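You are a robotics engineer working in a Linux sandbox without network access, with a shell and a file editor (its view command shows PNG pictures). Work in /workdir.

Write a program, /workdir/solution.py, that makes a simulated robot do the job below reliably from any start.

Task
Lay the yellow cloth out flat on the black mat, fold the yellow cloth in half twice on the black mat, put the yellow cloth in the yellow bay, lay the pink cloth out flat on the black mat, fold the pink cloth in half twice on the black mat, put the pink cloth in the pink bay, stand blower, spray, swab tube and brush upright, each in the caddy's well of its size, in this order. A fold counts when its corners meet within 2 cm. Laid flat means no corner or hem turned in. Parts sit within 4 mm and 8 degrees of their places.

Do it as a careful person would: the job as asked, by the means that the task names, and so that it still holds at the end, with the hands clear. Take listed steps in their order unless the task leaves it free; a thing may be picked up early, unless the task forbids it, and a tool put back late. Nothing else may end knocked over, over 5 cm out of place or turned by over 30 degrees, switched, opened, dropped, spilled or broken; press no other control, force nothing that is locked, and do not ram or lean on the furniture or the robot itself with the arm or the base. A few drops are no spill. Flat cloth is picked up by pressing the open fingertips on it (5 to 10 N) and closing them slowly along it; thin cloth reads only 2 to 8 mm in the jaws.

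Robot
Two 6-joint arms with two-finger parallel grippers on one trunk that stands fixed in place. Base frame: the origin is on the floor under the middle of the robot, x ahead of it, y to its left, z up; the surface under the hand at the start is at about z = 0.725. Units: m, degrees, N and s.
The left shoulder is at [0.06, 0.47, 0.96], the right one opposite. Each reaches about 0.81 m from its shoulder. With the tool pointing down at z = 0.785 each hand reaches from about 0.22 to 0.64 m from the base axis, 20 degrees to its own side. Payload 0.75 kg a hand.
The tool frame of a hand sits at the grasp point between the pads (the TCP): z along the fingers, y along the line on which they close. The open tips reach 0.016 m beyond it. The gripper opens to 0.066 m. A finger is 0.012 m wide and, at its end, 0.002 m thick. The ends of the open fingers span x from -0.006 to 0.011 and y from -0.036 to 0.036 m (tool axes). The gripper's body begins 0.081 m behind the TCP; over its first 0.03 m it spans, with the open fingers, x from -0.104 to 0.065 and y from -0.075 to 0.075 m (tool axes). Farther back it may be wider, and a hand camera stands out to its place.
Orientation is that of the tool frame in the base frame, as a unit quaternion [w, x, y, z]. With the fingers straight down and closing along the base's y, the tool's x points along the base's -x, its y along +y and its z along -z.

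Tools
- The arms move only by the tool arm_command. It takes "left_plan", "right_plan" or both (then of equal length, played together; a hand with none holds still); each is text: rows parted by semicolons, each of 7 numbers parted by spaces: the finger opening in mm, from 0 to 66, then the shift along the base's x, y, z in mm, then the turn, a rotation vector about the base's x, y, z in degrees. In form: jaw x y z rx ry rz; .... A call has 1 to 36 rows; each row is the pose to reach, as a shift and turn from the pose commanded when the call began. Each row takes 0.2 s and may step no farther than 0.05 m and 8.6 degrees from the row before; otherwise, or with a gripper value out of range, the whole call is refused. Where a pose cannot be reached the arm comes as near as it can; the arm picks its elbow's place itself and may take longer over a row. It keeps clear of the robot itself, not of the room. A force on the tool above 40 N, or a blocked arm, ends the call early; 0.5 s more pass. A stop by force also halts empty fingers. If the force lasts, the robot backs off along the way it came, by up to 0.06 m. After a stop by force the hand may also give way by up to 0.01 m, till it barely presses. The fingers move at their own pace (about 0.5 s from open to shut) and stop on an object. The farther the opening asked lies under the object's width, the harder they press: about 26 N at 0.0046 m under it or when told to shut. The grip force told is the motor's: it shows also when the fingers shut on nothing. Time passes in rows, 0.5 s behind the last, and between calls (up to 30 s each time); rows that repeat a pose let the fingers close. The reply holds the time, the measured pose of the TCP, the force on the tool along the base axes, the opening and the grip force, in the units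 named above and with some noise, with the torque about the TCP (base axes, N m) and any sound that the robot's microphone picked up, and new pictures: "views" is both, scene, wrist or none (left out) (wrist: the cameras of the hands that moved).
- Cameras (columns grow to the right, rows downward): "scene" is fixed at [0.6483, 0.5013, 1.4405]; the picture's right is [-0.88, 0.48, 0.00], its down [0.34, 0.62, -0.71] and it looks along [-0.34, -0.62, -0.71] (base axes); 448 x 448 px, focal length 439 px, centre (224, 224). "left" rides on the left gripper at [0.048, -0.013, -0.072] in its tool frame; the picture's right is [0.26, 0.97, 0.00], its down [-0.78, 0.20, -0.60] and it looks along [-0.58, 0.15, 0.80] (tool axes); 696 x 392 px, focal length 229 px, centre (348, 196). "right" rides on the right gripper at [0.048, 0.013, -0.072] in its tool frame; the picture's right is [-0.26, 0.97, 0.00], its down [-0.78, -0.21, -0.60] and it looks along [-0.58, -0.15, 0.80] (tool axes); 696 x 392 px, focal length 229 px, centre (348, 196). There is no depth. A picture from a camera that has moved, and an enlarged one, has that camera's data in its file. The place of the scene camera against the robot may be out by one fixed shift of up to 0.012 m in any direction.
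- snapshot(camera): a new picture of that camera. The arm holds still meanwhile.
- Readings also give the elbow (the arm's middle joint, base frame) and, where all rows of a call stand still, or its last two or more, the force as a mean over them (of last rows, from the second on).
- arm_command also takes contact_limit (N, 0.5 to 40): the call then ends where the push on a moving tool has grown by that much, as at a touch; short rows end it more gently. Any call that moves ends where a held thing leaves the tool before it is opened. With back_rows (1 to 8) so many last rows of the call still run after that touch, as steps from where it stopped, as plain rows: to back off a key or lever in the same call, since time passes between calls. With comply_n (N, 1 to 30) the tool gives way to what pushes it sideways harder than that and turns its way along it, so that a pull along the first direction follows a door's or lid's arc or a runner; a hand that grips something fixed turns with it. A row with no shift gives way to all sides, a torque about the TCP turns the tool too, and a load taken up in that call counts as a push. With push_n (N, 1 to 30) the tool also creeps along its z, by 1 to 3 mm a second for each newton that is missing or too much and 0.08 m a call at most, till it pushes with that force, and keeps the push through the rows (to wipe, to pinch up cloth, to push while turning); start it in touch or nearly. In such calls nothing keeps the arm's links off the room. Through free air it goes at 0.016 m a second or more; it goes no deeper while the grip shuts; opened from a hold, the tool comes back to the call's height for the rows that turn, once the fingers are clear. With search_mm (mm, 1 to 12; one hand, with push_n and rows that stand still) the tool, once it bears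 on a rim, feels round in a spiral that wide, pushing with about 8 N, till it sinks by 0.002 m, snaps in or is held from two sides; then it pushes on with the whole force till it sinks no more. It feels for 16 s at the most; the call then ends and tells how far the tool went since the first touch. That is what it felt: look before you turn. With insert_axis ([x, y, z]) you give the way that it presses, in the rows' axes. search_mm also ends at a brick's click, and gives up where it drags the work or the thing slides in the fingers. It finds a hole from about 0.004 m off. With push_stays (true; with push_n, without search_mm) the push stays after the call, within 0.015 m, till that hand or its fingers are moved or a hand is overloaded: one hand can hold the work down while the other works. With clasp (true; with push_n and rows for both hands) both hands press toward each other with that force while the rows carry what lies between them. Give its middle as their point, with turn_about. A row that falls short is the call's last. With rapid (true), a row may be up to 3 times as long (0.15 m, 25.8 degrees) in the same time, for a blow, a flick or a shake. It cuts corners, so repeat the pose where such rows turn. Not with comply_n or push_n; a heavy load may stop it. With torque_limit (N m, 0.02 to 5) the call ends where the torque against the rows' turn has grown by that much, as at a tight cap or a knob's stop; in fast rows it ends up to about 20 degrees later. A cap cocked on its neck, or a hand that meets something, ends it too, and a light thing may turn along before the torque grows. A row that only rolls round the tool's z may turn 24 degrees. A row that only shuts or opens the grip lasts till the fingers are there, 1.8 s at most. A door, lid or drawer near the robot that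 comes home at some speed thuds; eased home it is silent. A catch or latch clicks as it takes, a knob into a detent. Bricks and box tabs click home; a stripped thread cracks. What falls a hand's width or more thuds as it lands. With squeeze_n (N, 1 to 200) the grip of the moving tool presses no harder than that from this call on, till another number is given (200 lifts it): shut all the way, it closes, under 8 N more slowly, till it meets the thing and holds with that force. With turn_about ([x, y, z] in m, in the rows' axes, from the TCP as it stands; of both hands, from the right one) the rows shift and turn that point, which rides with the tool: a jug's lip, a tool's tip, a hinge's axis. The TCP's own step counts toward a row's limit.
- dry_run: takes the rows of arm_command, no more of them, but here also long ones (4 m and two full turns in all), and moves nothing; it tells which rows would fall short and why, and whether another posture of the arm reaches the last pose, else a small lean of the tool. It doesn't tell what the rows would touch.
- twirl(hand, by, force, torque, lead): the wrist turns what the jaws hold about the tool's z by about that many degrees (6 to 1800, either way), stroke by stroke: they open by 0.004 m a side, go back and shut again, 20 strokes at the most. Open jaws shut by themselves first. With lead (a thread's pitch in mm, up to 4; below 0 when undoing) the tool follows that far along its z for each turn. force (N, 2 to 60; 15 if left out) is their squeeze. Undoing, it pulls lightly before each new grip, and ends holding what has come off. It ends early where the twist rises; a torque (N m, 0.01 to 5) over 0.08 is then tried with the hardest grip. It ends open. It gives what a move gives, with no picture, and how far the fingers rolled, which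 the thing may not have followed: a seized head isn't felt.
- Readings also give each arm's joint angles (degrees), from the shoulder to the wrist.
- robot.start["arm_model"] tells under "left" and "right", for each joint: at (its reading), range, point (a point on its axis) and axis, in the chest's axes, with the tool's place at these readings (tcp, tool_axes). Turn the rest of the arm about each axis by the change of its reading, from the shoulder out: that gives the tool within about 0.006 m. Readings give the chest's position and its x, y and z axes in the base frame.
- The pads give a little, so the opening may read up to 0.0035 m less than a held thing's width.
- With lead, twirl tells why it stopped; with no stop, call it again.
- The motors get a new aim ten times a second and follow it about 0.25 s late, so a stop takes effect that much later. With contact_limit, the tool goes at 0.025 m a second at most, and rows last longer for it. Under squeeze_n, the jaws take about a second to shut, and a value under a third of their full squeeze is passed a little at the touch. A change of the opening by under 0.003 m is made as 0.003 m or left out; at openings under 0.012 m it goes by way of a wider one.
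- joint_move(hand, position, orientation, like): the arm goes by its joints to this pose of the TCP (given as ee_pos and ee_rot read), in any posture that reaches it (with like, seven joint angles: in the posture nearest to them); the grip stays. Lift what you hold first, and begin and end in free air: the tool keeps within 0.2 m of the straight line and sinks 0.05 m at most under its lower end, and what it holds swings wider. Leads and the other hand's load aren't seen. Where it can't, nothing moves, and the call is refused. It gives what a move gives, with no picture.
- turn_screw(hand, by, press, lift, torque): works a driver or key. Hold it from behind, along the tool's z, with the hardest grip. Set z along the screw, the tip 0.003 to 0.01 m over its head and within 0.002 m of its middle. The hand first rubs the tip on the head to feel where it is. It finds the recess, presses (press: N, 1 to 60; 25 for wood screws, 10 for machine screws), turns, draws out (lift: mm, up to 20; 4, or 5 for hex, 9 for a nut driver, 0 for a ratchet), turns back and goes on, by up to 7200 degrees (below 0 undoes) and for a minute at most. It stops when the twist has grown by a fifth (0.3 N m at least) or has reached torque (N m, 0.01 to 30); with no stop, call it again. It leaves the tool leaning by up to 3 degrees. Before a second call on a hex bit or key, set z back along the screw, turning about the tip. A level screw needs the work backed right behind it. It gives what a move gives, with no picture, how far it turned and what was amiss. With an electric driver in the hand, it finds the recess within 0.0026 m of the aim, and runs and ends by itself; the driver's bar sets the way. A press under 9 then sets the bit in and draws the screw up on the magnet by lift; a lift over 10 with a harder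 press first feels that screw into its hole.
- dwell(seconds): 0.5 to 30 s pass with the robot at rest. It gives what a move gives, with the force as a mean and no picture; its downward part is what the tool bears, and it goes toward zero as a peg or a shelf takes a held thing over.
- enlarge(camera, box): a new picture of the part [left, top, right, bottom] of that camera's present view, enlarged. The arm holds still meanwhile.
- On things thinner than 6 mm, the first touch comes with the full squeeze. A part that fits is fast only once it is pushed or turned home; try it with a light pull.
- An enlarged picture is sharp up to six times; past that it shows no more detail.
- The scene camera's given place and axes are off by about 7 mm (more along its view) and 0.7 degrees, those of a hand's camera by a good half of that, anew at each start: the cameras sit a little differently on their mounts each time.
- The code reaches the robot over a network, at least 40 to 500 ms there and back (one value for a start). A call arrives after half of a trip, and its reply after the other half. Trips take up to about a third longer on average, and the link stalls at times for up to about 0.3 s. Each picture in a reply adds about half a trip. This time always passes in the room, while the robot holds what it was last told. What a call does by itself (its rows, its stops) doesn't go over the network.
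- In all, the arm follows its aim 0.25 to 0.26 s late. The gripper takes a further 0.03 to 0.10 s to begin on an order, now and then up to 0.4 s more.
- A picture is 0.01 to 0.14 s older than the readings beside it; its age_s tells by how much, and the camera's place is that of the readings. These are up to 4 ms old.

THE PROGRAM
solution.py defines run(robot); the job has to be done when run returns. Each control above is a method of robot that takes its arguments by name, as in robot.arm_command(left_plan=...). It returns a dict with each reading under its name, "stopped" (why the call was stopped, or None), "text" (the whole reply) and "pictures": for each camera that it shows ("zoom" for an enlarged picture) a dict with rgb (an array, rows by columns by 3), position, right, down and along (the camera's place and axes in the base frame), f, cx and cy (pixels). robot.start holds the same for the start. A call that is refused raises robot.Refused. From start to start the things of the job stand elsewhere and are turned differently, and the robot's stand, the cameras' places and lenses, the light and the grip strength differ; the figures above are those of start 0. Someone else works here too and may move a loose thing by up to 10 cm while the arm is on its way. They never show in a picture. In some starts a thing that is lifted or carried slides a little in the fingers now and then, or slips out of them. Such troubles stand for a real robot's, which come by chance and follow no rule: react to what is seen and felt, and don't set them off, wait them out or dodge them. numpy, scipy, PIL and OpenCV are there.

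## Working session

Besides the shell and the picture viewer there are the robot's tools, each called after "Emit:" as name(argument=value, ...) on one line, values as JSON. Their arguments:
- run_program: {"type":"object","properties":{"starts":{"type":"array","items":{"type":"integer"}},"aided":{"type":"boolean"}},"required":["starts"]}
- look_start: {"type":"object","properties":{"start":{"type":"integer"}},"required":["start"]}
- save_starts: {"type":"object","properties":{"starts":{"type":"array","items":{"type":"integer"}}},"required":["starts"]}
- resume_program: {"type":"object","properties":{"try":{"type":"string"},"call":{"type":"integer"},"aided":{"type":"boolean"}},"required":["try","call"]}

Start 0 reads:
time: 0.0
left_ee_pos: [0.3489, 0.053, 1.0076]
left_ee_rot: [-0.007, 0.003, 1.0, 0.01]
left_ft_force: [-1.1, -0.1, -0.6]
left_ft_torque: [-0.01, -0.02, -0.01]
left_width: 0.0659
left_grip_force: 0.1
left_joint angles: [55.2, 33.0, 0.0, 51.6, 0.1, 96.8, 54.9]
left_elbow: [0.1821, 0.295, 1.1788]
right_ee_pos: [0.4339, -0.3315, 0.9718]
right_ee_rot: [-0.01, -0.001, 1.0, -0.003]
right_ft_force: [0.2, 0.0, 0.2]
right_ft_torque: [-0.01, -0.02, -0.01]
right_width: 0.0659
right_grip_force: 0.1
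right_joint angles: [20.3, 10.3, 0.0, 93.8, 0.1, 77.2, 20.1]
right_elbow: [0.1651, -0.4311, 1.2451]
chest position: [-0.0001, -0.0, 0.9601]
chest axes: [[1.0, -0.0004, 0.0], [0.0004, 1.0, 0.0], [0.0, 0.0, 1.0]]
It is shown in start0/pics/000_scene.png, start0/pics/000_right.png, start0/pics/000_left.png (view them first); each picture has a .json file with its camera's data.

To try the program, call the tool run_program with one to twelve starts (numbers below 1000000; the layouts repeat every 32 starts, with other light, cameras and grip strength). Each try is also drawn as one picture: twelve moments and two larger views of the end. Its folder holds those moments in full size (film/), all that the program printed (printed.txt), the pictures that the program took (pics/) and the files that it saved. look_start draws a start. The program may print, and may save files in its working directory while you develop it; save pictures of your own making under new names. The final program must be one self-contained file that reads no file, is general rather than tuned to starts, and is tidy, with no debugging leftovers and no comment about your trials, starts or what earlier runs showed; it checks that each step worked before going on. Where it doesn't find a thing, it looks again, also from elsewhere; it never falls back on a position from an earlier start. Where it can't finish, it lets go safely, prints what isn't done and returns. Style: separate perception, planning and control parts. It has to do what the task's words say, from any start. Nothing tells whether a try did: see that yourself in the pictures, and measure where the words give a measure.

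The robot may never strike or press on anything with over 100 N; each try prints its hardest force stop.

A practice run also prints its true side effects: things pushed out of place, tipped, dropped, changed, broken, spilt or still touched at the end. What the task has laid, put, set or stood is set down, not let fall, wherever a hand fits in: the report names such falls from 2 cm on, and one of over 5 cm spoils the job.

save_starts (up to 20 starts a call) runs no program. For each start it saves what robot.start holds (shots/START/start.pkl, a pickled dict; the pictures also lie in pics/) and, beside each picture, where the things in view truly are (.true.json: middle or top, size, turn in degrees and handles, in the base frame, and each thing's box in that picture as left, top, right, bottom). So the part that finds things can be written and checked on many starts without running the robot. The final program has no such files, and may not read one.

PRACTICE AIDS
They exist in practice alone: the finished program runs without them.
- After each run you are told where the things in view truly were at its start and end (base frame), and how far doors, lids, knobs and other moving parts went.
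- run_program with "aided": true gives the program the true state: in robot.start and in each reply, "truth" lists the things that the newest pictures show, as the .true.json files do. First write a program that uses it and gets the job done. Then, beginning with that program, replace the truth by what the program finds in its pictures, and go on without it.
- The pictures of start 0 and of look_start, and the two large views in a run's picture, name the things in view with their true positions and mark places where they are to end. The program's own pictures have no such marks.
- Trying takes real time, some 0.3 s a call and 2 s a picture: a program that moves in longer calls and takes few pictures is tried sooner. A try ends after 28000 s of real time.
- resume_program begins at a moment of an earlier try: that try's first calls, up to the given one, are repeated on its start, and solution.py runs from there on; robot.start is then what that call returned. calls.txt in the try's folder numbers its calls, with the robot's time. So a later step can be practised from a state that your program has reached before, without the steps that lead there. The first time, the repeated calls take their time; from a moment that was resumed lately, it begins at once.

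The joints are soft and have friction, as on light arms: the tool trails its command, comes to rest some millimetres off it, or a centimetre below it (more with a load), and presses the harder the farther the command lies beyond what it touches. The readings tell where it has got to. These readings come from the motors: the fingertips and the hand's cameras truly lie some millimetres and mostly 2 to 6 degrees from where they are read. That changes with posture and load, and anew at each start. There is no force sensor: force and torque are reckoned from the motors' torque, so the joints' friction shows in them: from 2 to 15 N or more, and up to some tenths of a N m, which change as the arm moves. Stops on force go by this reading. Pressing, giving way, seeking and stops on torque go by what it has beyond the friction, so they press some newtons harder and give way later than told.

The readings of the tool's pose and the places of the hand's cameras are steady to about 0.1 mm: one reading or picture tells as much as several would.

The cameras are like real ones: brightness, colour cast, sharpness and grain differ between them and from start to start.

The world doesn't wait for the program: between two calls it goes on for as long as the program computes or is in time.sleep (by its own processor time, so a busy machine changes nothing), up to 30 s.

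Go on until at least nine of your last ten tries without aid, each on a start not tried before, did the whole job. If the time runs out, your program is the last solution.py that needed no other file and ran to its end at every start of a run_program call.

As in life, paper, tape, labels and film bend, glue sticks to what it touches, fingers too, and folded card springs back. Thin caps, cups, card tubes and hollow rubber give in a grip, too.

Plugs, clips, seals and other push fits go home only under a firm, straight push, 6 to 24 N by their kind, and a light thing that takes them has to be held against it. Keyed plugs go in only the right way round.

```bash
cd /workdir; ls -laR . | head -50; cat start0/pics/*.json; nproc; free -g; python3 -c "import numpy, scipy, cv2, PIL; print(numpy.__version__, scipy.__version__, cv2.__version__, PIL.__version__)"; python3 --version; pip list 2>/dev/null
```

```text
.:
total 16
drwxr-xr-x  4 agent agent 4096 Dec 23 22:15 .
drwxr-xr-x 22 root  root  4096 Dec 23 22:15 ..
drwxr-xr-x  2 agent agent 4096 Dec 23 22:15 pics
drwxr-xr-x  3 agent agent 4096 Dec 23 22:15 start0

./pics:
total 8
drwxr-xr-x 2 agent agent 4096 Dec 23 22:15 .
drwxr-xr-x 4 agent agent 4096 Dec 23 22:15 ..

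./start0:
total 12
drwxr-xr-x 3 agent agent 4096 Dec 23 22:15 .
drwxr-xr-x 4 agent agent 4096 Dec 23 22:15 ..
drwxr-xr-x 2 agent agent 4096 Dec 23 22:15 pics

./start0/pics:
total 1028
drwxr-xr-x 2 agent agent   4096 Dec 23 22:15 .
drwxr-xr-x 3 agent agent   4096 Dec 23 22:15 ..
-rw-r--r-- 1 agent agent    197 Jan  1  1970 000_left.json
-rw-r--r-- 1 agent agent 404627 Jan  1  1970 000_left.png
-rw-r--r-- 1 agent agent    201 Jan  1  1970 000_right.json
-rw-r--r-- 1 agent agent 290140 Jan  1  1970 000_right.png
-rw-r--r-- 1 agent agent    198 Jan  1  1970 000_scene.json
-rw-r--r-- 1 agent agent 334989 Jan  1  1970 000_scene.png
{"position": [0.3012, 0.039, 1.0812], "right": [-0.2495, 0.9682, 0.0216], "down": [0.7851, 0.1892, 0.5897], "along": [0.5668, 0.1641, -0.8074], "f": 228.6, "cx": 348.0, "cy": 196.0, "age_s": 0.028}{"position": [0.3873, -0.3184, 1.0449], "right": [0.2552, 0.9668, -0.0117], "down": [0.7871, -0.2007, 0.5833], "along": [0.5616, -0.1581, -0.8122], "f": 228.6, "cx": 348.0, "cy": 196.0, "age_s": 0.025}{"position": [0.6483, 0.5013, 1.4405], "right": [-0.8786, 0.4775, 0.0], "down": [0.3376, 0.6211, -0.7073], "along": [-0.3378, -0.6215, -0.7069], "f": 439.0, "cx": 224.0, "cy": 224.0, "age_s": 0.056}2
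               total        used        free      shared  buff/cache   available
Mem:               3           0           3           0           0           3
Swap:              0           0           0
2.3.5 1.16.1 4.12.0 12.3.0
Python 3.13.15
```

View /workdir/start0/pics/000_scene.png

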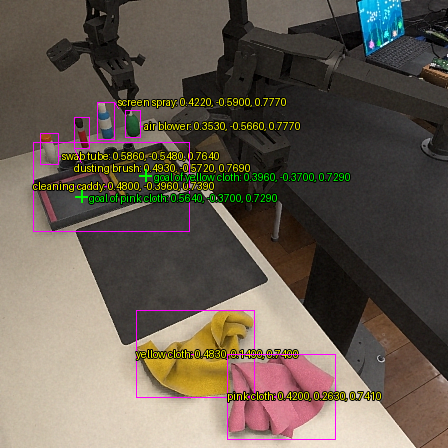

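View /workdir/start0/pics/000_right.png

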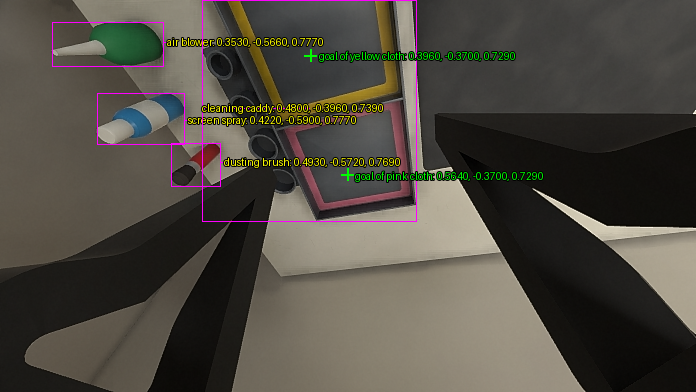

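View /workdir/start0/pics/000_left.png

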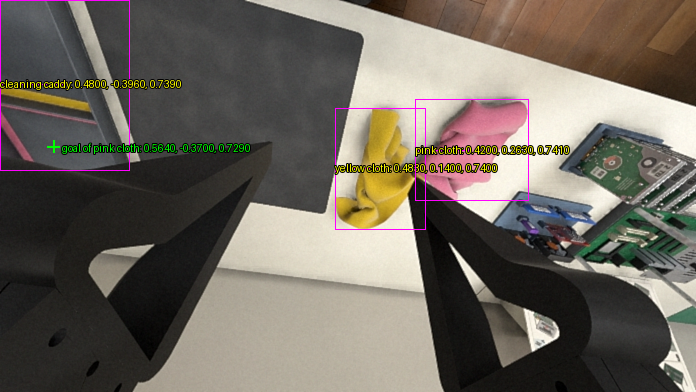

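Emit:
save_starts(starts=[0,1,2,3,4,5,6,7,8,9,10,11,12,13,14,15,16,17,18,19])

```text
shots/0: start.pkl, pics/000_scene.true.json, pics/000_right.true.json, pics/000_left.true.json
shots/1: start.pkl, pics/000_scene.true.json, pics/000_right.true.json, pics/000_left.true.json
shots/2: start.pkl, pics/000_scene.true.json, pics/000_right.true.json, pics/000_left.true.json
shots/3: start.pkl, pics/000_scene.true.json, pics/000_right.true.json, pics/000_left.true.json
shots/4: start.pkl, pics/000_scene.true.json, pics/000_right.true.json, pics/000_left.true.json
shots/5: start.pkl, pics/000_scene.true.json, pics/000_right.true.json, pics/000_left.true.json
shots/6: start.pkl, pics/000_scene.true.json, pics/000_right.true.json, pics/000_left.true.json
shots/7: start.pkl, pics/000_scene.true.json, pics/000_right.true.json, pics/000_left.true.json
shots/8: start.pkl, pics/000_scene.true.json, pics/000_right.true.json, pics/000_left.true.json
shots/9: start.pkl, pics/000_scene.true.json, pics/000_right.true.json, pics/000_left.true.json
shots/10: start.pkl, pics/000_scene.true.json, pics/000_right.true.json, pics/000_left.true.json
shots/11: start.pkl, pics/000_scene.true.json, pics/000_right.true.json, pics/000_left.true.json
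shots/12: start.pkl, pics/000_scene.true.json, pics/000_right.true.json, pics/000_left.true.json
shots/13: start.pkl, pics/000_scene.true.json, pics/000_right.true.json, pics/000_left.true.json
shots/14: start.pkl, pics/000_scene.true.json, pics/000_right.true.json, pics/000_left.true.json
shots/15: start.pkl, pics/000_scene.true.json, pics/000_right.true.json, pics/000_left.true.json
shots/16: start.pkl, pics/000_scene.true.json, pics/000_right.true.json, pics/000_left.true.json
shots/17: start.pkl, pics/000_scene.true.json, pics/000_right.true.json, pics/000_left.true.json
shots/18: start.pkl, pics/000_scene.true.json, pics/000_right.true.json, pics/000_left.true.json
shots/19: start.pkl, pics/000_scene.true.json, pics/000_right.true.json, pics/000_left.true.json
```

```bash
cd /workdir; ls -R shots/0; cat shots/0/pics/000_scene.true.json; echo; python3 -c "
import pickle
d=pickle.load(open('shots/0/start.pkl','rb'))
for k,v in d.items():
    if k=='pictures':
        for c,p in v.items(): print(c,{a:(b if a!='rgb' else b.shape) for a,b in p.items()})
    else: print(k,':',v)
"
```

```text
shots/0:
pics
start.pkl

shots/0/pics:
000_left.json
000_left.png
000_left.true.json
000_right.json
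000_right.png
000_right.true.json
000_scene.json
000_scene.png
000_scene.true.json
{"time_s": 0.0, "things": [{"name": "yellow cloth", "centre": [0.483, 0.14, 0.74], "corners": [[0.585, 0.089, 0.746], [0.572, 0.178, 0.756], [0.478, 0.23, 0.727], [0.381, 0.099, 0.726]], "top_z": 0.776, "own_corners": [[0.381, 0.099, 0.726], [0.451, 0.147, 0.726], [0.557, 0.076, 0.727], [0.478, 0.23, 0.727]], "lies_open": 0.29, "box": [136, 310, 254, 397]}, {"name": "black mat", "top": [0.45, -0.1, 0.727], "size": [0.326, 0.306], "yaw": -90.0}, {"name": "yellow bay", "top": [0.396, -0.37, 0.729], "size": [0.164, 0.164], "yaw": -90.0}, {"name": "pink cloth", "centre": [0.42, 0.263, 0.741], "corners": [[0.458, 0.194, 0.749], [0.509, 0.29, 0.745], [0.363, 0.324, 0.74], [0.335, 0.236, 0.728]], "top_z": 0.764, "own_corners": [[0.429, 0.337, 0.726], [0.504, 0.282, 0.726], [0.403, 0.32, 0.729], [0.329, 0.294, 0.726]], "lies_open": 0.27, "box": [227, 354, 335, 439]}, {"name": "pink bay", "top": [0.564, -0.37, 0.729], "size": [0.164, 0.164], "yaw": -90.0}, {"name": "air blower", "centre": [0.353, -0.566, 0.777], "size": [0.038, 0.038, 0.104], "yaw": 75.0, "tilt": 0, "foot_top_z": [0.725, 0.829], "box": [125, 110, 140, 137]}, {"name": "screen spray", "centre": [0.422, -0.59, 0.777], "size": [0.032, 0.032, 0.104], "yaw": 162.0, "tilt": 0, "foot_top_z": [0.725, 0.829], "box": [97, 102, 114, 139]}, {"name": "swab tube", "centre": [0.586, -0.548, 0.764], "size": [0.026, 0.026, 0.078], "yaw": 168.0, "tilt": 0, "foot_top_z": [0.725, 0.803], "box": [40, 133, 58, 164]}, {"name": "dusting brush", "centre": [0.493, -0.572, 0.769], "size": [0.021, 0.021, 0.088], "yaw": -78.0, "tilt": 0, "foot_top_z": [0.725, 0.813], "box": [74, 117, 89, 148]}, {"name": "cleaning caddy", "centre": [0.48, -0.396, 0.739], "size":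 [0.223, 0.34, 0.028], "yaw": -90.0, "tilt": 0, "foot_top_z": [0.725, 0.753], "box": [33, 142, 189, 231]}]}
stopped : None
text : time: 0.0
left_ee_pos: [0.3489, 0.053, 1.0076]
left_ee_rot: [-0.007, 0.003, 1.0, 0.01]
left_ft_force: [-1.1, -0.1, -0.6]
left_ft_torque: [-0.01, -0.02, -0.01]
left_width: 0.0659
left_grip_force: 0.1
left_joint angles: [55.2, 33.0, 0.0, 51.6, 0.1, 96.8, 54.9]
left_elbow: [0.1821, 0.295, 1.1788]
right_ee_pos: [0.4339, -0.3315, 0.9718]
right_ee_rot: [-0.01, -0.001, 1.0, -0.003]
right_ft_force: [0.2, 0.0, 0.2]
right_ft_torque: [-0.01, -0.02, -0.01]
right_width: 0.0659
right_grip_force: 0.1
right_joint angles: [20.3, 10.3, 0.0, 93.8, 0.1, 77.2, 20.1]
right_elbow: [0.1651, -0.4311, 1.2451]
chest position: [-0.0001, -0.0, 0.9601]
chest axes: [[1.0, -0.0004, 0.0], [0.0004, 1.0, 0.0], [0.0, 0.0, 1.0]]
time : 0.0
left_ee_pos : [0.3489, 0.053, 1.0076]
left_ee_rot : [-0.007, 0.003, 1.0, 0.01]
left_ft_force : [-1.1, -0.1, -0.6]
left_ft_torque : [-0.01, -0.02, -0.01]
left_width : 0.0659
left_grip_force : 0.1
left_joint angles : [55.2, 33.0, 0.0, 51.6, 0.1, 96.8, 54.9]
left_elbow : [0.1821, 0.295, 1.1788]
right_ee_pos : [0.4339, -0.3315, 0.9718]
right_ee_rot : [-0.01, -0.001, 1.0, -0.003]
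right_ft_force : [0.2, 0.0, 0.2]
right_ft_torque : [-0.01, -0.02, -0.01]
right_width : 0.0659
right_grip_force : 0.1
right_joint angles : [20.3, 10.3, 0.0, 93.8, 0.1, 77.2, 20.1]
right_elbow : [0.1651, -0.4311, 1.2451]
chest position : [-0.0001, -0.0, 0.9601]
chest axes : [[1.0, -0.0004, 0.0], [0.0004, 1.0, 0.0], [0.0, 0.0, 1.0]]
scene {'position': array([0.6483, 0.5013, 1.4405]), 'right': array([-0.8786,  0.4775,  0.    ]), 'down': array([ 0.3376,  0.6211, -0.7073]), 'along': array([-0.3378, -0.6215, -0.7069]), 'f': 439.0, 'cx': 224.0, 'cy': 224.0, 'age_s': 0.056, 'rgb': (448, 448, 3)}
right {'position': array([ 0.3873, -0.3184,  1.0449]), 'right': array([ 0.2552,  0.9668, -0.0117]), 'down': array([ 0.7871, -0.2007,  0.5833]), 'along': array([ 0.5616, -0.1581, -0.8122]), 'f': 228.6, 'cx': 348.0, 'cy': 196.0, 'age_s': 0.025, 'rgb': (392, 696, 3)}
left {'position': array([0.3012, 0.039 , 1.0812]), 'right': array([-0.2495,  0.9682,  0.0216]), 'down': array([0.7851, 0.1892, 0.5897]), 'along': array([ 0.5668,  0.1641, -0.8074]), 'f': 228.6, 'cx': 348.0, 'cy': 196.0, 'age_s': 0.028, 'rgb': (392, 696, 3)}
arm_model : {'left': {'at': [55.25, 33.0, 0.0, 51.63, 0.1, 96.77, 54.9], 'range': [[-175.0, 175.0], [-104.0, 70.0], [0.0, 0.0], [2.0, 178.0], [-175.0, 175.0], [-105.0, 126.0], [-175.0, 175.0]], 'point': [[0.06, 0.47, -0.0481], [0.06, 0.47, 0.0], [0.06, 0.47, 0.0], [0.1816, 0.2947, 0.2192], [0.2951, 0.1311, 0.2379], [0.3519, 0.0493, 0.2472], [0.3503, 0.0513, 0.1425]], 'axis': [[0.0, 0.0, -1.0], [0.8216, 0.57, 0.0], [0.0, 0.0, 0.0], [0.8216, 0.57, 0.0], [-0.5675, 0.818, -0.0935], [0.8217, 0.5699, -0.0017], [0.0153, -0.0192, 0.9997]], 'slides': [False, False, False, False, False, False, False], 'tcp': [0.3489, 0.0531, 0.0475], 'tool_axes': [[-0.9999, 0.0054, 0.0146], [0.0056, 0.9998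, 0.0191], [-0.0145, 0.0192, -0.9997]]}, 'right': {'at': [20.31, 10.26, 0.0, 93.83, 0.07, 77.18, 20.15], 'range': [[-175.0, 175.0], [-104.0, 70.0], [0.0, 0.0], [2.0, 178.0], [-175.0, 175.0], [-105.0, 126.0], [-175.0, 175.0]], 'point': [[0.06, -0.47, -0.048], [0.06, -0.47, 0.0], [0.06, -0.47, 0.0], [0.1651, -0.4311, 0.2846], [0.347, -0.3638, 0.2359], [0.438, -0.3301, 0.2116], [0.4357, -0.3308, 0.1069]], 'axis': [[0.0, 0.0, 1.0], [-0.3471, 0.9378, 0.0], [0.0, 0.0, 0.0], [-0.3471, 0.9378, 0.0], [0.9096, 0.3367, -0.2434], [-0.3469, 0.9379, 0.0011], [-0.0212, -0.0066, -0.9998]], 'slides': [False, False, False, False, False, False, False], 'tcp': [0.4338, -0.3314, 0.0119], 'tool_axes': [[-0.9998, -0.0017, 0.0204], [-0.0019, 1.0, -0.0066], [-0.0204, -0.0066, -0.9998]]}}
```

```bash
cd /workdir; mkdir -p dev view; cat > dev/mont.py <<'E'
import pickle, numpy as np, cv2, sys
from PIL import Image
ims=[]
for s in range(20):
    d=pickle.load(open(f'shots/{s}/start.pkl','rb'))
    im=d['pictures']['scene']['rgb'].copy()
    cv2.putText(im,str(s),(5,25),0,0.9,(255,255,0),2)
    ims.append(im)
for k in range(2):
    sub=ims[k*12:(k+1)*12]
    while len(sub)<12: sub.append(np.zeros_like(ims[0]))
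    Image.fromarray(np.vstack([np.hstack(sub[i*4:i*4+4]) for i in range(3)])).save(f'view/mont{k}.png')
E
python3 dev/mont.py
```

```text
(no output)
```

View /workdir/view/mont0.png

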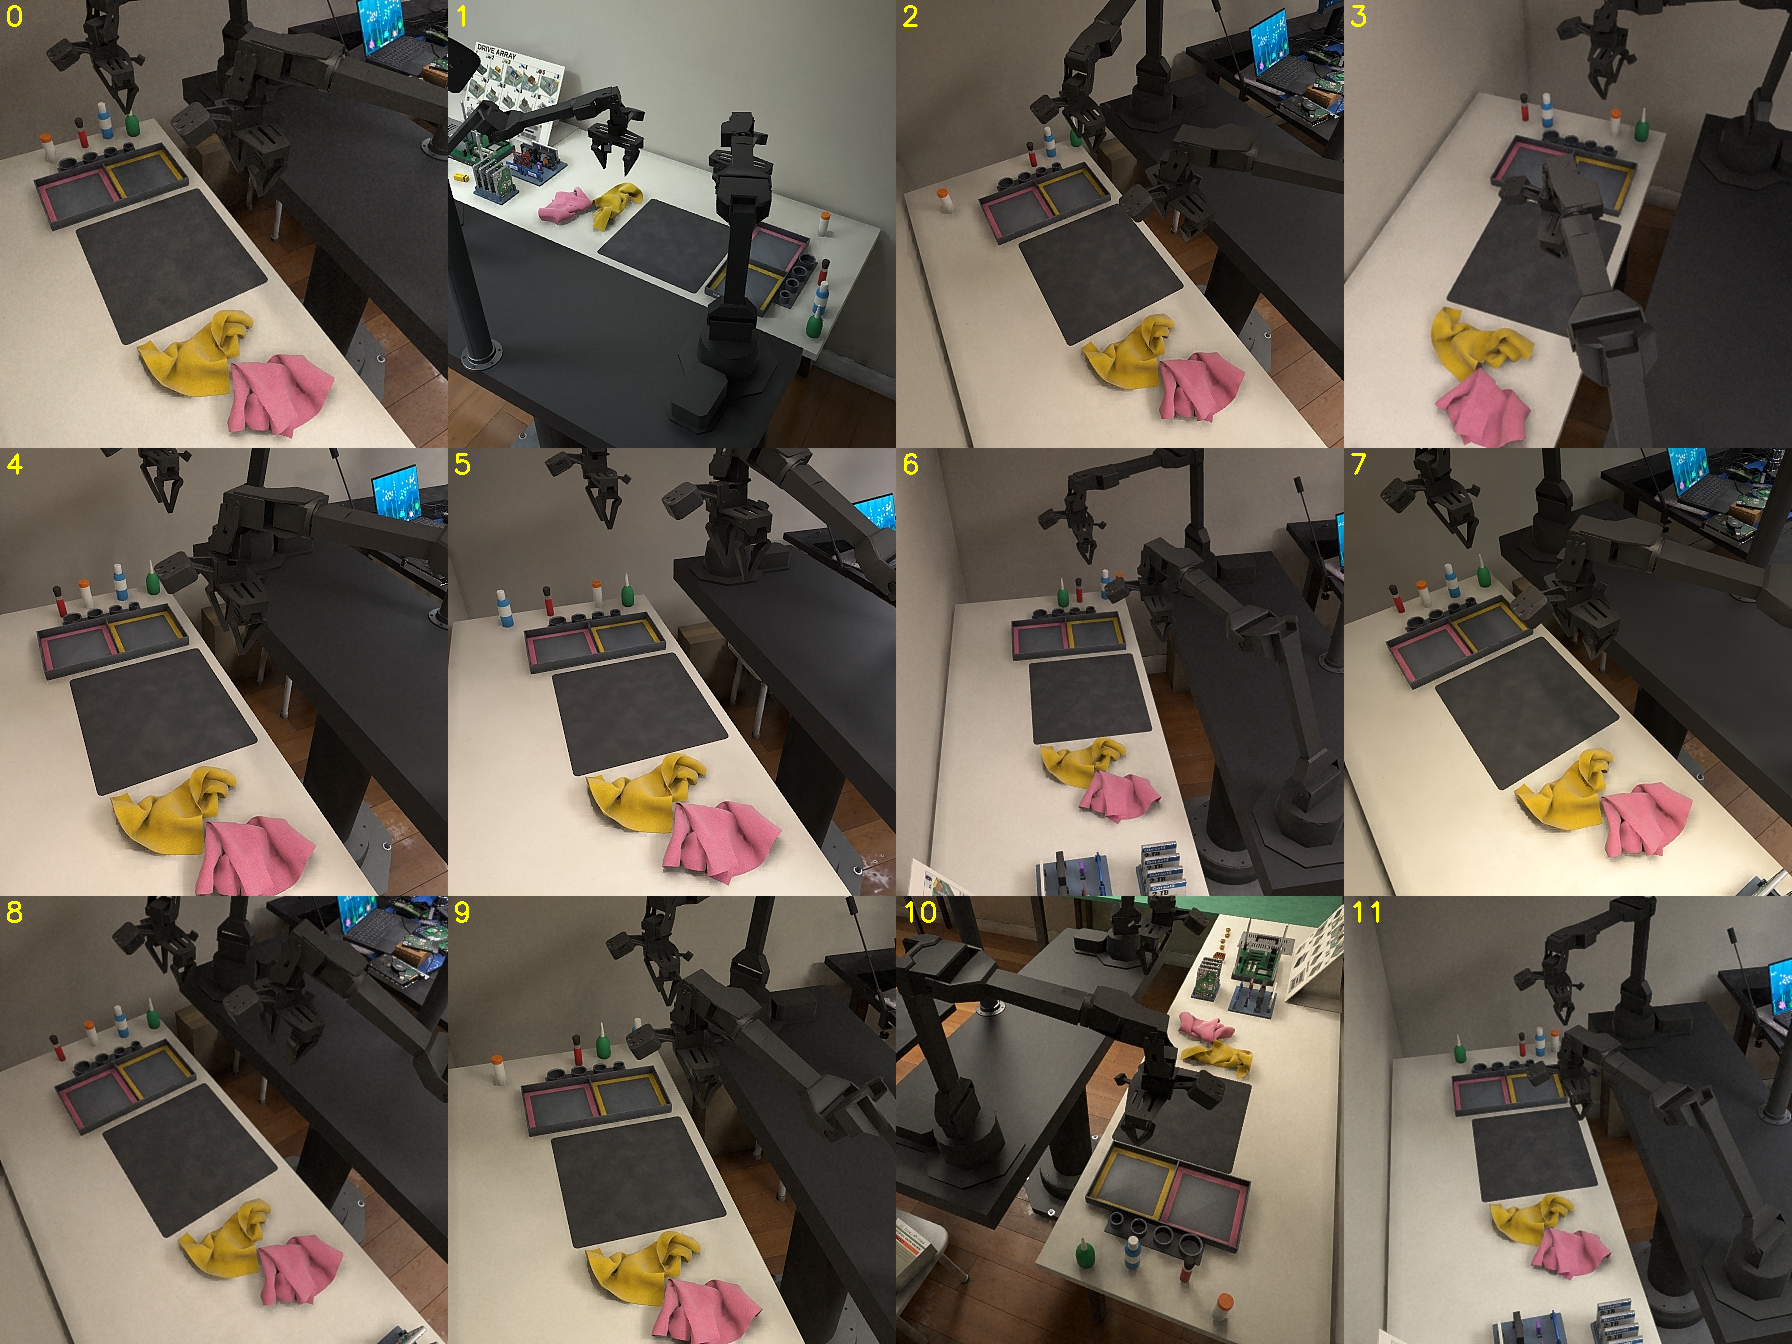

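View /workdir/view/mont1.png

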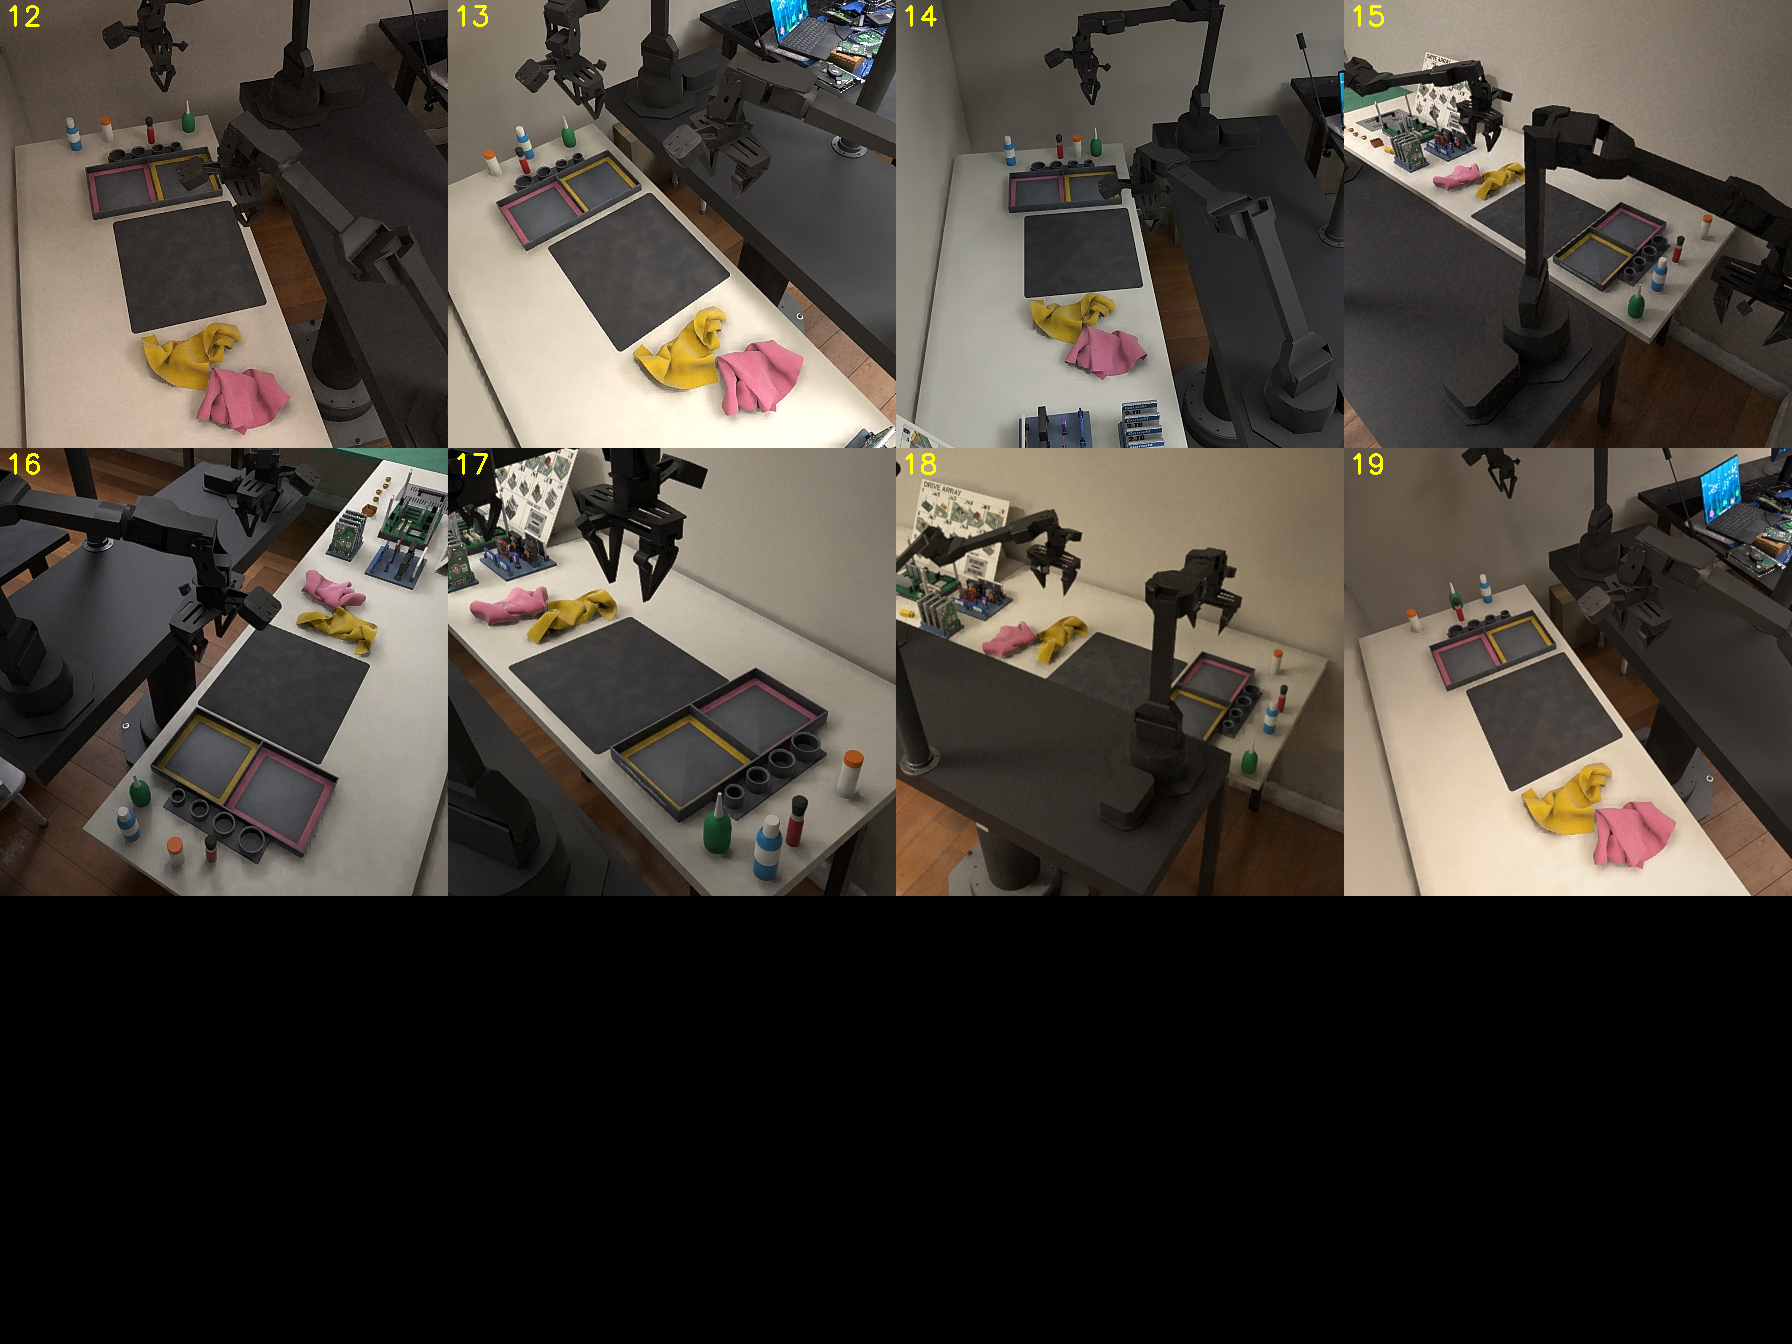

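```bash
cd /workdir; cat > dev/tr.py <<'E'
import json,glob,pickle
for s in range(20):
    T={}
    for f in glob.glob(f'shots/{s}/pics/*.true.json'):
        for t in json.load(open(f))['things']: T[t['name']]=t
    d=pickle.load(open(f'shots/{s}/start.pkl','rb'))
    print('==',s,'L',d['left_ee_pos'],'R',d['right_ee_pos'],'chest',d['chest position'],'cam',d['pictures']['scene']['position'],d['pictures']['scene']['f'],d['pictures']['left']['f'])
    print('   ',' | '.join(f"{n}: {t.get('centre',t.get('top'))} {t.get('size','')} {t.get('yaw','')} {t.get('lies_open','')}" for n,t in sorted(T.items())))
E
python3 dev/tr.py
```

```text
== 0 L [0.3489, 0.053, 1.0076] R [0.4339, -0.3315, 0.9718] chest [-0.0001, -0.0, 0.9601] cam [0.6483 0.5013 1.4405] 439.0 228.6
    air blower: [0.353, -0.566, 0.777] [0.038, 0.038, 0.104] 75.0  | black mat: [0.45, -0.1, 0.727] [0.326, 0.306] -90.0  | cleaning caddy: [0.48, -0.396, 0.739] [0.223, 0.34, 0.028] -90.0  | dusting brush: [0.493, -0.572, 0.769] [0.021, 0.021, 0.088] -78.0  | pink bay: [0.564, -0.37, 0.729] [0.164, 0.164] -90.0  | pink cloth: [0.42, 0.263, 0.741]   0.27 | screen spray: [0.422, -0.59, 0.777] [0.032, 0.032, 0.104] 162.0  | swab tube: [0.586, -0.548, 0.764] [0.026, 0.026, 0.078] 168.0  | yellow bay: [0.396, -0.37, 0.729] [0.164, 0.164] -90.0  | yellow cloth: [0.483, 0.14, 0.74]   0.29
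== 1 L [0.3524, 0.0166, 1.0115] R [0.3672, -0.3285, 1.0358] chest [0.0, -0.0001, 0.9601] cam [-0.7373 -0.7959  1.9204] 615.4 228.6
    air blower: [0.328, -0.587, 0.777] [0.038, 0.038, 0.104] 1.0  | black mat: [0.45, -0.1, 0.727] [0.326, 0.306] -90.0  | cleaning caddy: [0.48, -0.395, 0.739] [0.223, 0.34, 0.028] -90.0  | dusting brush: [0.51, -0.543, 0.769] [0.021, 0.021, 0.088] -119.0  | pink bay: [0.564, -0.37, 0.729] [0.164, 0.164] -90.0  | pink cloth: [0.42, 0.264, 0.741]   0.27 | screen spray: [0.409, -0.572, 0.777] [0.032, 0.032, 0.104] 152.0  | swab tube: [0.717, -0.471, 0.764] [0.026, 0.026, 0.078] -161.0  | yellow bay: [0.396, -0.37, 0.729] [0.164, 0.164] -90.0  | yellow cloth: [0.483, 0.14, 0.74]   0.29
== 2 L [0.3477, 0.0532, 0.9701] R [0.3779, -0.2755, 0.9703] chest [-0.0002, -0.0, 0.96] cam [0.6794 0.4264 1.5248] 386.6 228.6
    air blower: [0.284, -0.579, 0.777] [0.038, 0.038, 0.104] 137.0  | black mat: [0.45, -0.1, 0.727] [0.326, 0.306] -90.0  | cleaning caddy: [0.48, -0.396, 0.739] [0.223, 0.34, 0.028] -90.0  | dusting brush: [0.447, -0.547, 0.769] [0.021, 0.021, 0.088] -101.0  | pink bay: [0.564, -0.37, 0.729] [0.164, 0.164] -90.0  | pink cloth: [0.42, 0.263, 0.741]   0.27 | screen spray: [0.378, -0.569, 0.777] [0.032, 0.032, 0.104] 165.0  | swab tube: [0.73, -0.476, 0.764] [0.026, 0.026, 0.078] 42.0  | yellow bay: [0.396, -0.37, 0.729] [0.164, 0.164] -90.0  | yellow cloth: [0.483, 0.14, 0.74]   0.29
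== 3 L [0.3519, 0.0031, 0.9577] R [0.3867, -0.3991, 1.0218] chest [0.0001, 0.0, 0.96] cam [0.1042 0.647  1.8441] 594.4 228.6
    air blower: [0.331, -0.576, 0.777] [0.038, 0.038, 0.104] 41.0  | black mat: [0.45, -0.1, 0.727] [0.326, 0.306] -90.0  | cleaning caddy: [0.48, -0.396, 0.739] [0.223, 0.34, 0.028] -90.0  | dusting brush: [0.66, -0.549, 0.769] [0.021, 0.021, 0.088] -128.0  | pink bay: [0.564, -0.37, 0.729] [0.164, 0.164] -90.0  | pink cloth: [0.42, 0.263, 0.741]   0.27 | screen spray: [0.593, -0.548, 0.777] [0.032, 0.032, 0.104] -101.0  | swab tube: [0.405, -0.57, 0.764] [0.026, 0.026, 0.078] -145.0  | yellow bay: [0.396, -0.37, 0.729] [0.164, 0.164] -90.0  | yellow cloth: [0.483, 0.14, 0.74]   0.29
== 4 L [0.3487, 0.0495, 0.977] R [0.3299, -0.3466, 1.0622] chest [-0.0, 0.0001, 0.9601] cam [0.5982 0.5606 1.3848] 433.0 228.6
    air blower: [0.317, -0.568, 0.777] [0.038, 0.038, 0.104] 101.0  | black mat: [0.45, -0.1, 0.727] [0.326, 0.306] -90.0  | cleaning caddy: [0.48, -0.395, 0.739] [0.223, 0.34, 0.028] -90.0  | dusting brush: [0.576, -0.543, 0.769] [0.021, 0.021, 0.088] -102.0  | pink bay: [0.564, -0.37, 0.729] [0.164, 0.164] -90.0  | pink cloth: [0.42, 0.264, 0.741]   0.27 | screen spray: [0.408, -0.573, 0.777] [0.032, 0.032, 0.104] 87.0  | swab tube: [0.506, -0.566, 0.764] [0.026, 0.026, 0.078] 52.0  | yellow bay: [0.396, -0.37, 0.729] [0.164, 0.164] -90.0  | yellow cloth: [0.483, 0.14, 0.74]   0.29
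== 5 L [0.2892, 0.0029, 1.0613] R [0.4252, -0.3836, 1.0434] chest [0.0, 0.0001, 0.9599] cam [0.6092 0.6205 1.3417] 437.9 228.6
    air blower: [0.338, -0.562, 0.777] [0.038, 0.038, 0.104] -101.0  | black mat: [0.45, -0.1, 0.727] [0.326, 0.306] -90.0  | cleaning caddy: [0.48, -0.396, 0.739] [0.223, 0.34, 0.028] -90.0  | dusting brush: [0.569, -0.572, 0.769] [0.021, 0.021, 0.088] -64.0  | pink bay: [0.564, -0.37, 0.729] [0.164, 0.164] -90.0  | pink cloth: [0.42, 0.263, 0.741]   0.27 | screen spray: [0.689, -0.55, 0.777] [0.032, 0.032, 0.104] -173.0  | swab tube: [0.424, -0.583, 0.764] [0.026, 0.026, 0.078] -47.0  | yellow bay: [0.396, -0.37, 0.729] [0.164, 0.164] -90.0  | yellow cloth: [0.483, 0.14, 0.74]   0.29
== 6 L [0.2853, 0.0438, 1.0448] R [0.4136, -0.3343, 1.0336] chest [-0.0, 0.0001, 0.96] cam [0.5503 1.1509 1.8861] 615.4 228.6
    air blower: [0.478, -0.556, 0.777] [0.038, 0.038, 0.104] 17.0  | black mat: [0.45, -0.1, 0.727] [0.326, 0.306] -90.0  | cleaning caddy: [0.48, -0.395, 0.739] [0.223, 0.34, 0.028] -90.0  | dusting brush: [0.423, -0.568, 0.769] [0.021, 0.021, 0.088] -57.0  | pink bay: [0.564, -0.37, 0.729] [0.164, 0.164] -90.0  | pink cloth: [0.42, 0.264, 0.741]   0.27 | screen spray: [0.333, -0.579, 0.777] [0.032, 0.032, 0.104] 79.0  | swab tube: [0.284, -0.59, 0.764] [0.026, 0.026, 0.078] -89.0  | yellow bay: [0.396, -0.37, 0.729] [0.164, 0.164] -90.0  | yellow cloth: [0.483, 0.14, 0.74]   0.29
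== 7 L [0.3509, 0.0409, 0.9971] R [0.3918, -0.3201, 1.044] chest [-0.0001, 0.0001, 0.96] cam [0.6638 0.4338 1.4952] 416.4 228.6
    air blower: [0.263, -0.557, 0.777] [0.038, 0.038, 0.104] -145.0  | black mat: [0.4, -0.1, 0.727] [0.326, 0.306] -90.0  | cleaning caddy: [0.43, -0.396, 0.739] [0.223, 0.34, 0.028] -90.0  | dusting brush: [0.517, -0.583, 0.769] [0.021, 0.021, 0.088] -94.0  | pink bay: [0.514, -0.37, 0.729] [0.164, 0.164] -90.0  | pink cloth: [0.37, 0.263, 0.741]   0.27 | screen spray: [0.36, -0.563, 0.777] [0.032, 0.032, 0.104] 160.0  | swab tube: [0.445, -0.565, 0.764] [0.026, 0.026, 0.078] 55.0  | yellow bay: [0.346, -0.37, 0.729] [0.164, 0.164] -90.0  | yellow cloth: [0.433, 0.14, 0.74]   0.29
== 8 L [0.2886, 0.006, 1.0611] R [0.3255, -0.3358, 1.0356] chest [-0.0, -0.0001, 0.9601] cam [0.6673 0.3774 1.5703] 409.6 228.6
    air blower: [0.301, -0.55, 0.777] [0.038, 0.038, 0.104] -26.0  | black mat: [0.45, -0.1, 0.727] [0.326, 0.306] -90.0  | cleaning caddy: [0.48, -0.396, 0.739] [0.223, 0.34, 0.028] -90.0  | dusting brush: [0.591, -0.569, 0.769] [0.021, 0.021, 0.088] -117.0  | pink bay: [0.564, -0.37, 0.729] [0.164, 0.164] -90.0  | pink cloth: [0.42, 0.263, 0.741]   0.27 | screen spray: [0.397, -0.565, 0.777] [0.032, 0.032, 0.104] 86.0  | swab tube: [0.486, -0.576, 0.764] [0.026, 0.026, 0.078] -156.0  | yellow bay: [0.396, -0.37, 0.729] [0.164, 0.164] -90.0  | yellow cloth: [0.483, 0.14, 0.74]   0.29
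== 9 L [0.3527, 0.0063, 1.0064] R [0.3214, -0.3277, 1.0248] chest [-0.0002, 0.0, 0.9599] cam [0.6377 0.8217 1.6503] 613.1 228.6
    air blower: [0.419, -0.57, 0.777] [0.038, 0.038, 0.104] 112.0  | black mat: [0.45, -0.1, 0.727] [0.326, 0.306] -90.0  | cleaning caddy: [0.48, -0.395, 0.739] [0.223, 0.34, 0.028] -90.0  | dusting brush: [0.491, -0.55, 0.769] [0.021, 0.021, 0.088] -118.0  | pink bay: [0.564, -0.37, 0.729] [0.164, 0.164] -90.0  | pink cloth: [0.42, 0.264, 0.741]   0.27 | screen spray: [0.324, -0.563, 0.777] [0.032, 0.032, 0.104] 31.0  | swab tube: [0.695, -0.516, 0.764] [0.026, 0.026, 0.078] -17.0  | yellow bay: [0.396, -0.37, 0.729] [0.164, 0.164] -90.0  | yellow cloth: [0.483, 0.14, 0.74]   0.29
== 10 L [0.2859, 0.0413, 1.048] R [0.4245, -0.41, 0.9909] chest [0.0001, -0.0, 0.96] cam [ 0.5517 -0.8568  1.5237] 397.0 228.6
    air blower: [0.367, -0.578, 0.777] [0.038, 0.038, 0.104] 75.0  | black mat: [0.45, -0.1, 0.727] [0.326, 0.306] -90.0  | cleaning caddy: [0.48, -0.396, 0.739] [0.223, 0.34, 0.028] -90.0  | dusting brush: [0.563, -0.541, 0.769] [0.021, 0.021, 0.088] -112.0  | pink bay: [0.564, -0.37, 0.729] [0.164, 0.164] -90.0  | pink cloth: [0.42, 0.263, 0.741]   0.27 | screen spray: [0.456, -0.548, 0.777] [0.032, 0.032, 0.104] 31.0  | swab tube: [0.639, -0.583, 0.764] [0.026, 0.026, 0.078] 139.0  | yellow bay: [0.396, -0.37, 0.729] [0.164, 0.164] -90.0  | yellow cloth: [0.483, 0.14, 0.74]   0.29
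== 11 L [0.3518, 0.0221, 0.9736] R [0.3339, -0.2524, 1.0612] chest [0.0, 0.0001, 0.96] cam [0.5969 1.1324 1.9433] 615.4 228.6
    air blower: [0.614, -0.567, 0.777] [0.038, 0.038, 0.104] -119.0  | black mat: [0.45, -0.1, 0.727] [0.326, 0.306] -90.0  | cleaning caddy: [0.48, -0.396, 0.739] [0.223, 0.34, 0.028] -90.0  | dusting brush: [0.409, -0.559, 0.769] [0.021, 0.021, 0.088] -85.0  | pink bay: [0.564, -0.37, 0.729] [0.164, 0.164] -90.0  | pink cloth: [0.42, 0.263, 0.741]   0.27 | screen spray: [0.35, -0.553, 0.777] [0.032, 0.032, 0.104] -146.0  | swab tube: [0.298, -0.563, 0.764] [0.026, 0.026, 0.078] 87.0  | yellow bay: [0.396, -0.37, 0.729] [0.164, 0.164] -90.0  | yellow cloth: [0.483, 0.14, 0.74]   0.29
== 12 L [0.3528, 0.0156, 1.0165] R [0.4323, -0.3785, 1.0567] chest [-0.0, -0.0001, 0.9599] cam [0.5767 0.6991 1.8418] 573.0 228.6
    air blower: [0.34, -0.567, 0.777] [0.038, 0.038, 0.104] -23.0  | black mat: [0.45, -0.1, 0.727] [0.326, 0.306] -90.0  | cleaning caddy: [0.48, -0.396, 0.739] [0.223, 0.34, 0.028] -90.0  | dusting brush: [0.455, -0.54, 0.769] [0.021, 0.021, 0.088] -109.0  | pink bay: [0.564, -0.37, 0.729] [0.164, 0.164] -90.0  | pink cloth: [0.42, 0.263, 0.741]   0.27 | screen spray: [0.666, -0.569, 0.777] [0.032, 0.032, 0.104] -28.0  | swab tube: [0.572, -0.577, 0.764] [0.026, 0.026, 0.078] 156.0  | yellow bay: [0.396, -0.37, 0.729] [0.164, 0.164] -90.0  | yellow cloth: [0.483, 0.14, 0.74]   0.29
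== 13 L [0.2861, 0.0379, 1.044] R [0.3588, -0.3283, 1.0126] chest [-0.0001, -0.0001, 0.9601] cam [0.6613 0.379  1.5474] 409.4 228.6
    air blower: [0.326, -0.569, 0.777] [0.038, 0.038, 0.104] 165.0  | black mat: [0.4, -0.1, 0.727] [0.326, 0.306] -90.0  | cleaning caddy: [0.43, -0.396, 0.739] [0.223, 0.34, 0.028] -90.0  | dusting brush: [0.481, -0.538, 0.769] [0.021, 0.021, 0.088] -103.0  | pink bay: [0.514, -0.37, 0.729] [0.164, 0.164] -90.0  | pink cloth: [0.37, 0.263, 0.741]   0.27 | screen spray: [0.449, -0.595, 0.777] [0.032, 0.032, 0.104] -116.0  | swab tube: [0.551, -0.581, 0.764] [0.026, 0.026, 0.078] -5.0  | yellow bay: [0.346, -0.37, 0.729] [0.164, 0.164] -90.0  | yellow cloth: [0.433, 0.14, 0.74]   0.29
== 14 L [0.2871, -0.0088, 0.9305] R [0.3872, -0.4425, 1.0459] chest [-0.0001, 0.0002, 0.9601] cam [0.4853 1.1147 1.9064] 615.4 228.6
    air blower: [0.364, -0.61, 0.777] [0.038, 0.038, 0.104] 153.0  | black mat: [0.45, -0.15, 0.727] [0.326, 0.306] -90.0  | cleaning caddy: [0.48, -0.446, 0.739] [0.223, 0.34, 0.028] -90.0  | dusting brush: [0.484, -0.608, 0.769] [0.021, 0.021, 0.088] -99.0  | pink bay: [0.564, -0.42, 0.729] [0.164, 0.164] -90.0  | pink cloth: [0.42, 0.213, 0.741]   0.27 | screen spray: [0.648, -0.592, 0.777] [0.032, 0.032, 0.104] 15.0  | swab tube: [0.426, -0.605, 0.764] [0.026, 0.026, 0.078] 116.0  | yellow bay: [0.396, -0.42, 0.729] [0.164, 0.164] -90.0  | yellow cloth: [0.483, 0.09, 0.74]   0.29
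== 15 L [0.3519, 0.014, 0.9793] R [0.2374, -0.7798, 0.9502] chest [0.0001, -0.0002, 0.96] cam [-0.2298 -0.7828  1.4616] 368.4 228.6
    air blower: [0.307, -0.555, 0.777] [0.038, 0.038, 0.104] 134.0  | black mat: [0.45, -0.1, 0.727] [0.326, 0.306] -90.0  | dusting brush: [0.538, -0.546, 0.769] [0.021, 0.021, 0.088] -123.0  | pink bay: [0.564, -0.37, 0.729] [0.164, 0.164] -90.0  | pink cloth: [0.42, 0.264, 0.741]   0.27 | screen spray: [0.415, -0.555, 0.777] [0.032, 0.032, 0.104] -82.0  | swab tube: [0.683, -0.561, 0.764] [0.026, 0.026, 0.078] -157.0  | yellow bay: [0.396, -0.37, 0.729] [0.164, 0.164] -90.0  | yellow cloth: [0.483, 0.14, 0.74]   0.29
== 16 L [0.2883, 0.0193, 1.0415] R [0.378, -0.3287, 1.0223] chest [0.0, -0.0001, 0.9599] cam [ 0.6554 -0.7388  1.5383] 433.9 228.6
    air blower: [0.332, -0.515, 0.777] [0.038, 0.038, 0.104] -90.0  | black mat: [0.45, -0.1, 0.727] [0.326, 0.306] -90.0  | cleaning caddy: [0.48, -0.396, 0.739] [0.223, 0.34, 0.028] -90.0  | dusting brush: [0.508, -0.539, 0.769] [0.021, 0.021, 0.088] -119.0  | pink bay: [0.564, -0.37, 0.729] [0.164, 0.164] -90.0  | pink cloth: [0.42, 0.263, 0.741]   0.27 | screen spray: [0.358, -0.579, 0.777] [0.032, 0.032, 0.104] -52.0  | swab tube: [0.457, -0.572, 0.764] [0.026, 0.026, 0.078] 60.0  | yellow bay: [0.396, -0.37, 0.729] [0.164, 0.164] -90.0  | yellow cloth: [0.483, 0.14, 0.74]   0.29
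== 17 L [0.2871, 0.0324, 1.0385] R [0.3412, -0.3303, 1.0542] chest [0.0, -0.0001, 0.9601] cam [-0.0201 -0.8508  1.3712] 546.7 228.6
    air blower: [0.327, -0.517, 0.777] [0.038, 0.038, 0.104] -91.0  | black mat: [0.45, -0.1, 0.727] [0.326, 0.306] -90.0  | cleaning caddy: [0.48, -0.396, 0.739] [0.223, 0.34, 0.028] -90.0  | dusting brush: [0.411, -0.581, 0.769] [0.021, 0.021, 0.088] -123.0  | pink bay: [0.564, -0.37, 0.729] [0.164, 0.164] -90.0  | pink cloth: [0.42, 0.263, 0.741]   0.27 | screen spray: [0.348, -0.588, 0.777] [0.032, 0.032, 0.104] -5.0  | swab tube: [0.54, -0.575, 0.764] [0.026, 0.026, 0.078] 122.0  | yellow bay: [0.396, -0.37, 0.729] [0.164, 0.164] -90.0  | yellow cloth: [0.483, 0.14, 0.74]   0.29
== 18 L [0.3524, 0.0118, 1.0022] R [0.429, -0.4141, 0.973] chest [0.0001, -0.0001, 0.96] cam [-0.7888 -0.9043  1.8828] 615.4 228.6
    air blower: [0.248, -0.629, 0.777] [0.038, 0.038, 0.104] -172.0  | black mat: [0.4, -0.15, 0.727] [0.326, 0.306] -90.0  | cleaning caddy: [0.43, -0.445, 0.739] [0.223, 0.34, 0.028] -90.0  | dusting brush: [0.492, -0.621, 0.769] [0.021, 0.021, 0.088] -80.0  | pink bay: [0.514, -0.42, 0.729] [0.164, 0.164] -90.0  | pink cloth: [0.37, 0.214, 0.741]   0.27 | screen spray: [0.403, -0.623, 0.777] [0.032, 0.032, 0.104] -133.0  | swab tube: [0.641, -0.552, 0.764] [0.026, 0.026, 0.078] -66.0  | yellow bay: [0.346, -0.42, 0.729] [0.164, 0.164] -90.0  | yellow cloth: [0.433, 0.09, 0.74]   0.29
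== 19 L [0.288, 0.022, 1.0412] R [0.2359, -0.7819, 0.9882] chest [0.0, -0.0, 0.96] cam [0.6372 0.4139 1.5665] 379.4 228.6
    air blower: [0.517, -0.611, 0.777] [0.038, 0.038, 0.104] -146.0  | black mat: [0.45, -0.1, 0.727] [0.326, 0.306] -90.0  | dusting brush: [0.524, -0.547, 0.769] [0.021, 0.021, 0.088] -63.0  | pink bay: [0.564, -0.37, 0.729] [0.164, 0.164] -90.0  | pink cloth: [0.42, 0.264, 0.741]   0.27 | screen spray: [0.416, -0.595, 0.777] [0.032, 0.032, 0.104] 68.0  | swab tube: [0.66, -0.566, 0.764] [0.026, 0.026, 0.078] -39.0  | yellow bay: [0.396, -0.37, 0.729] [0.164, 0.164] -90.0  | yellow cloth: [0.483, 0.14, 0.74]   0.29
```

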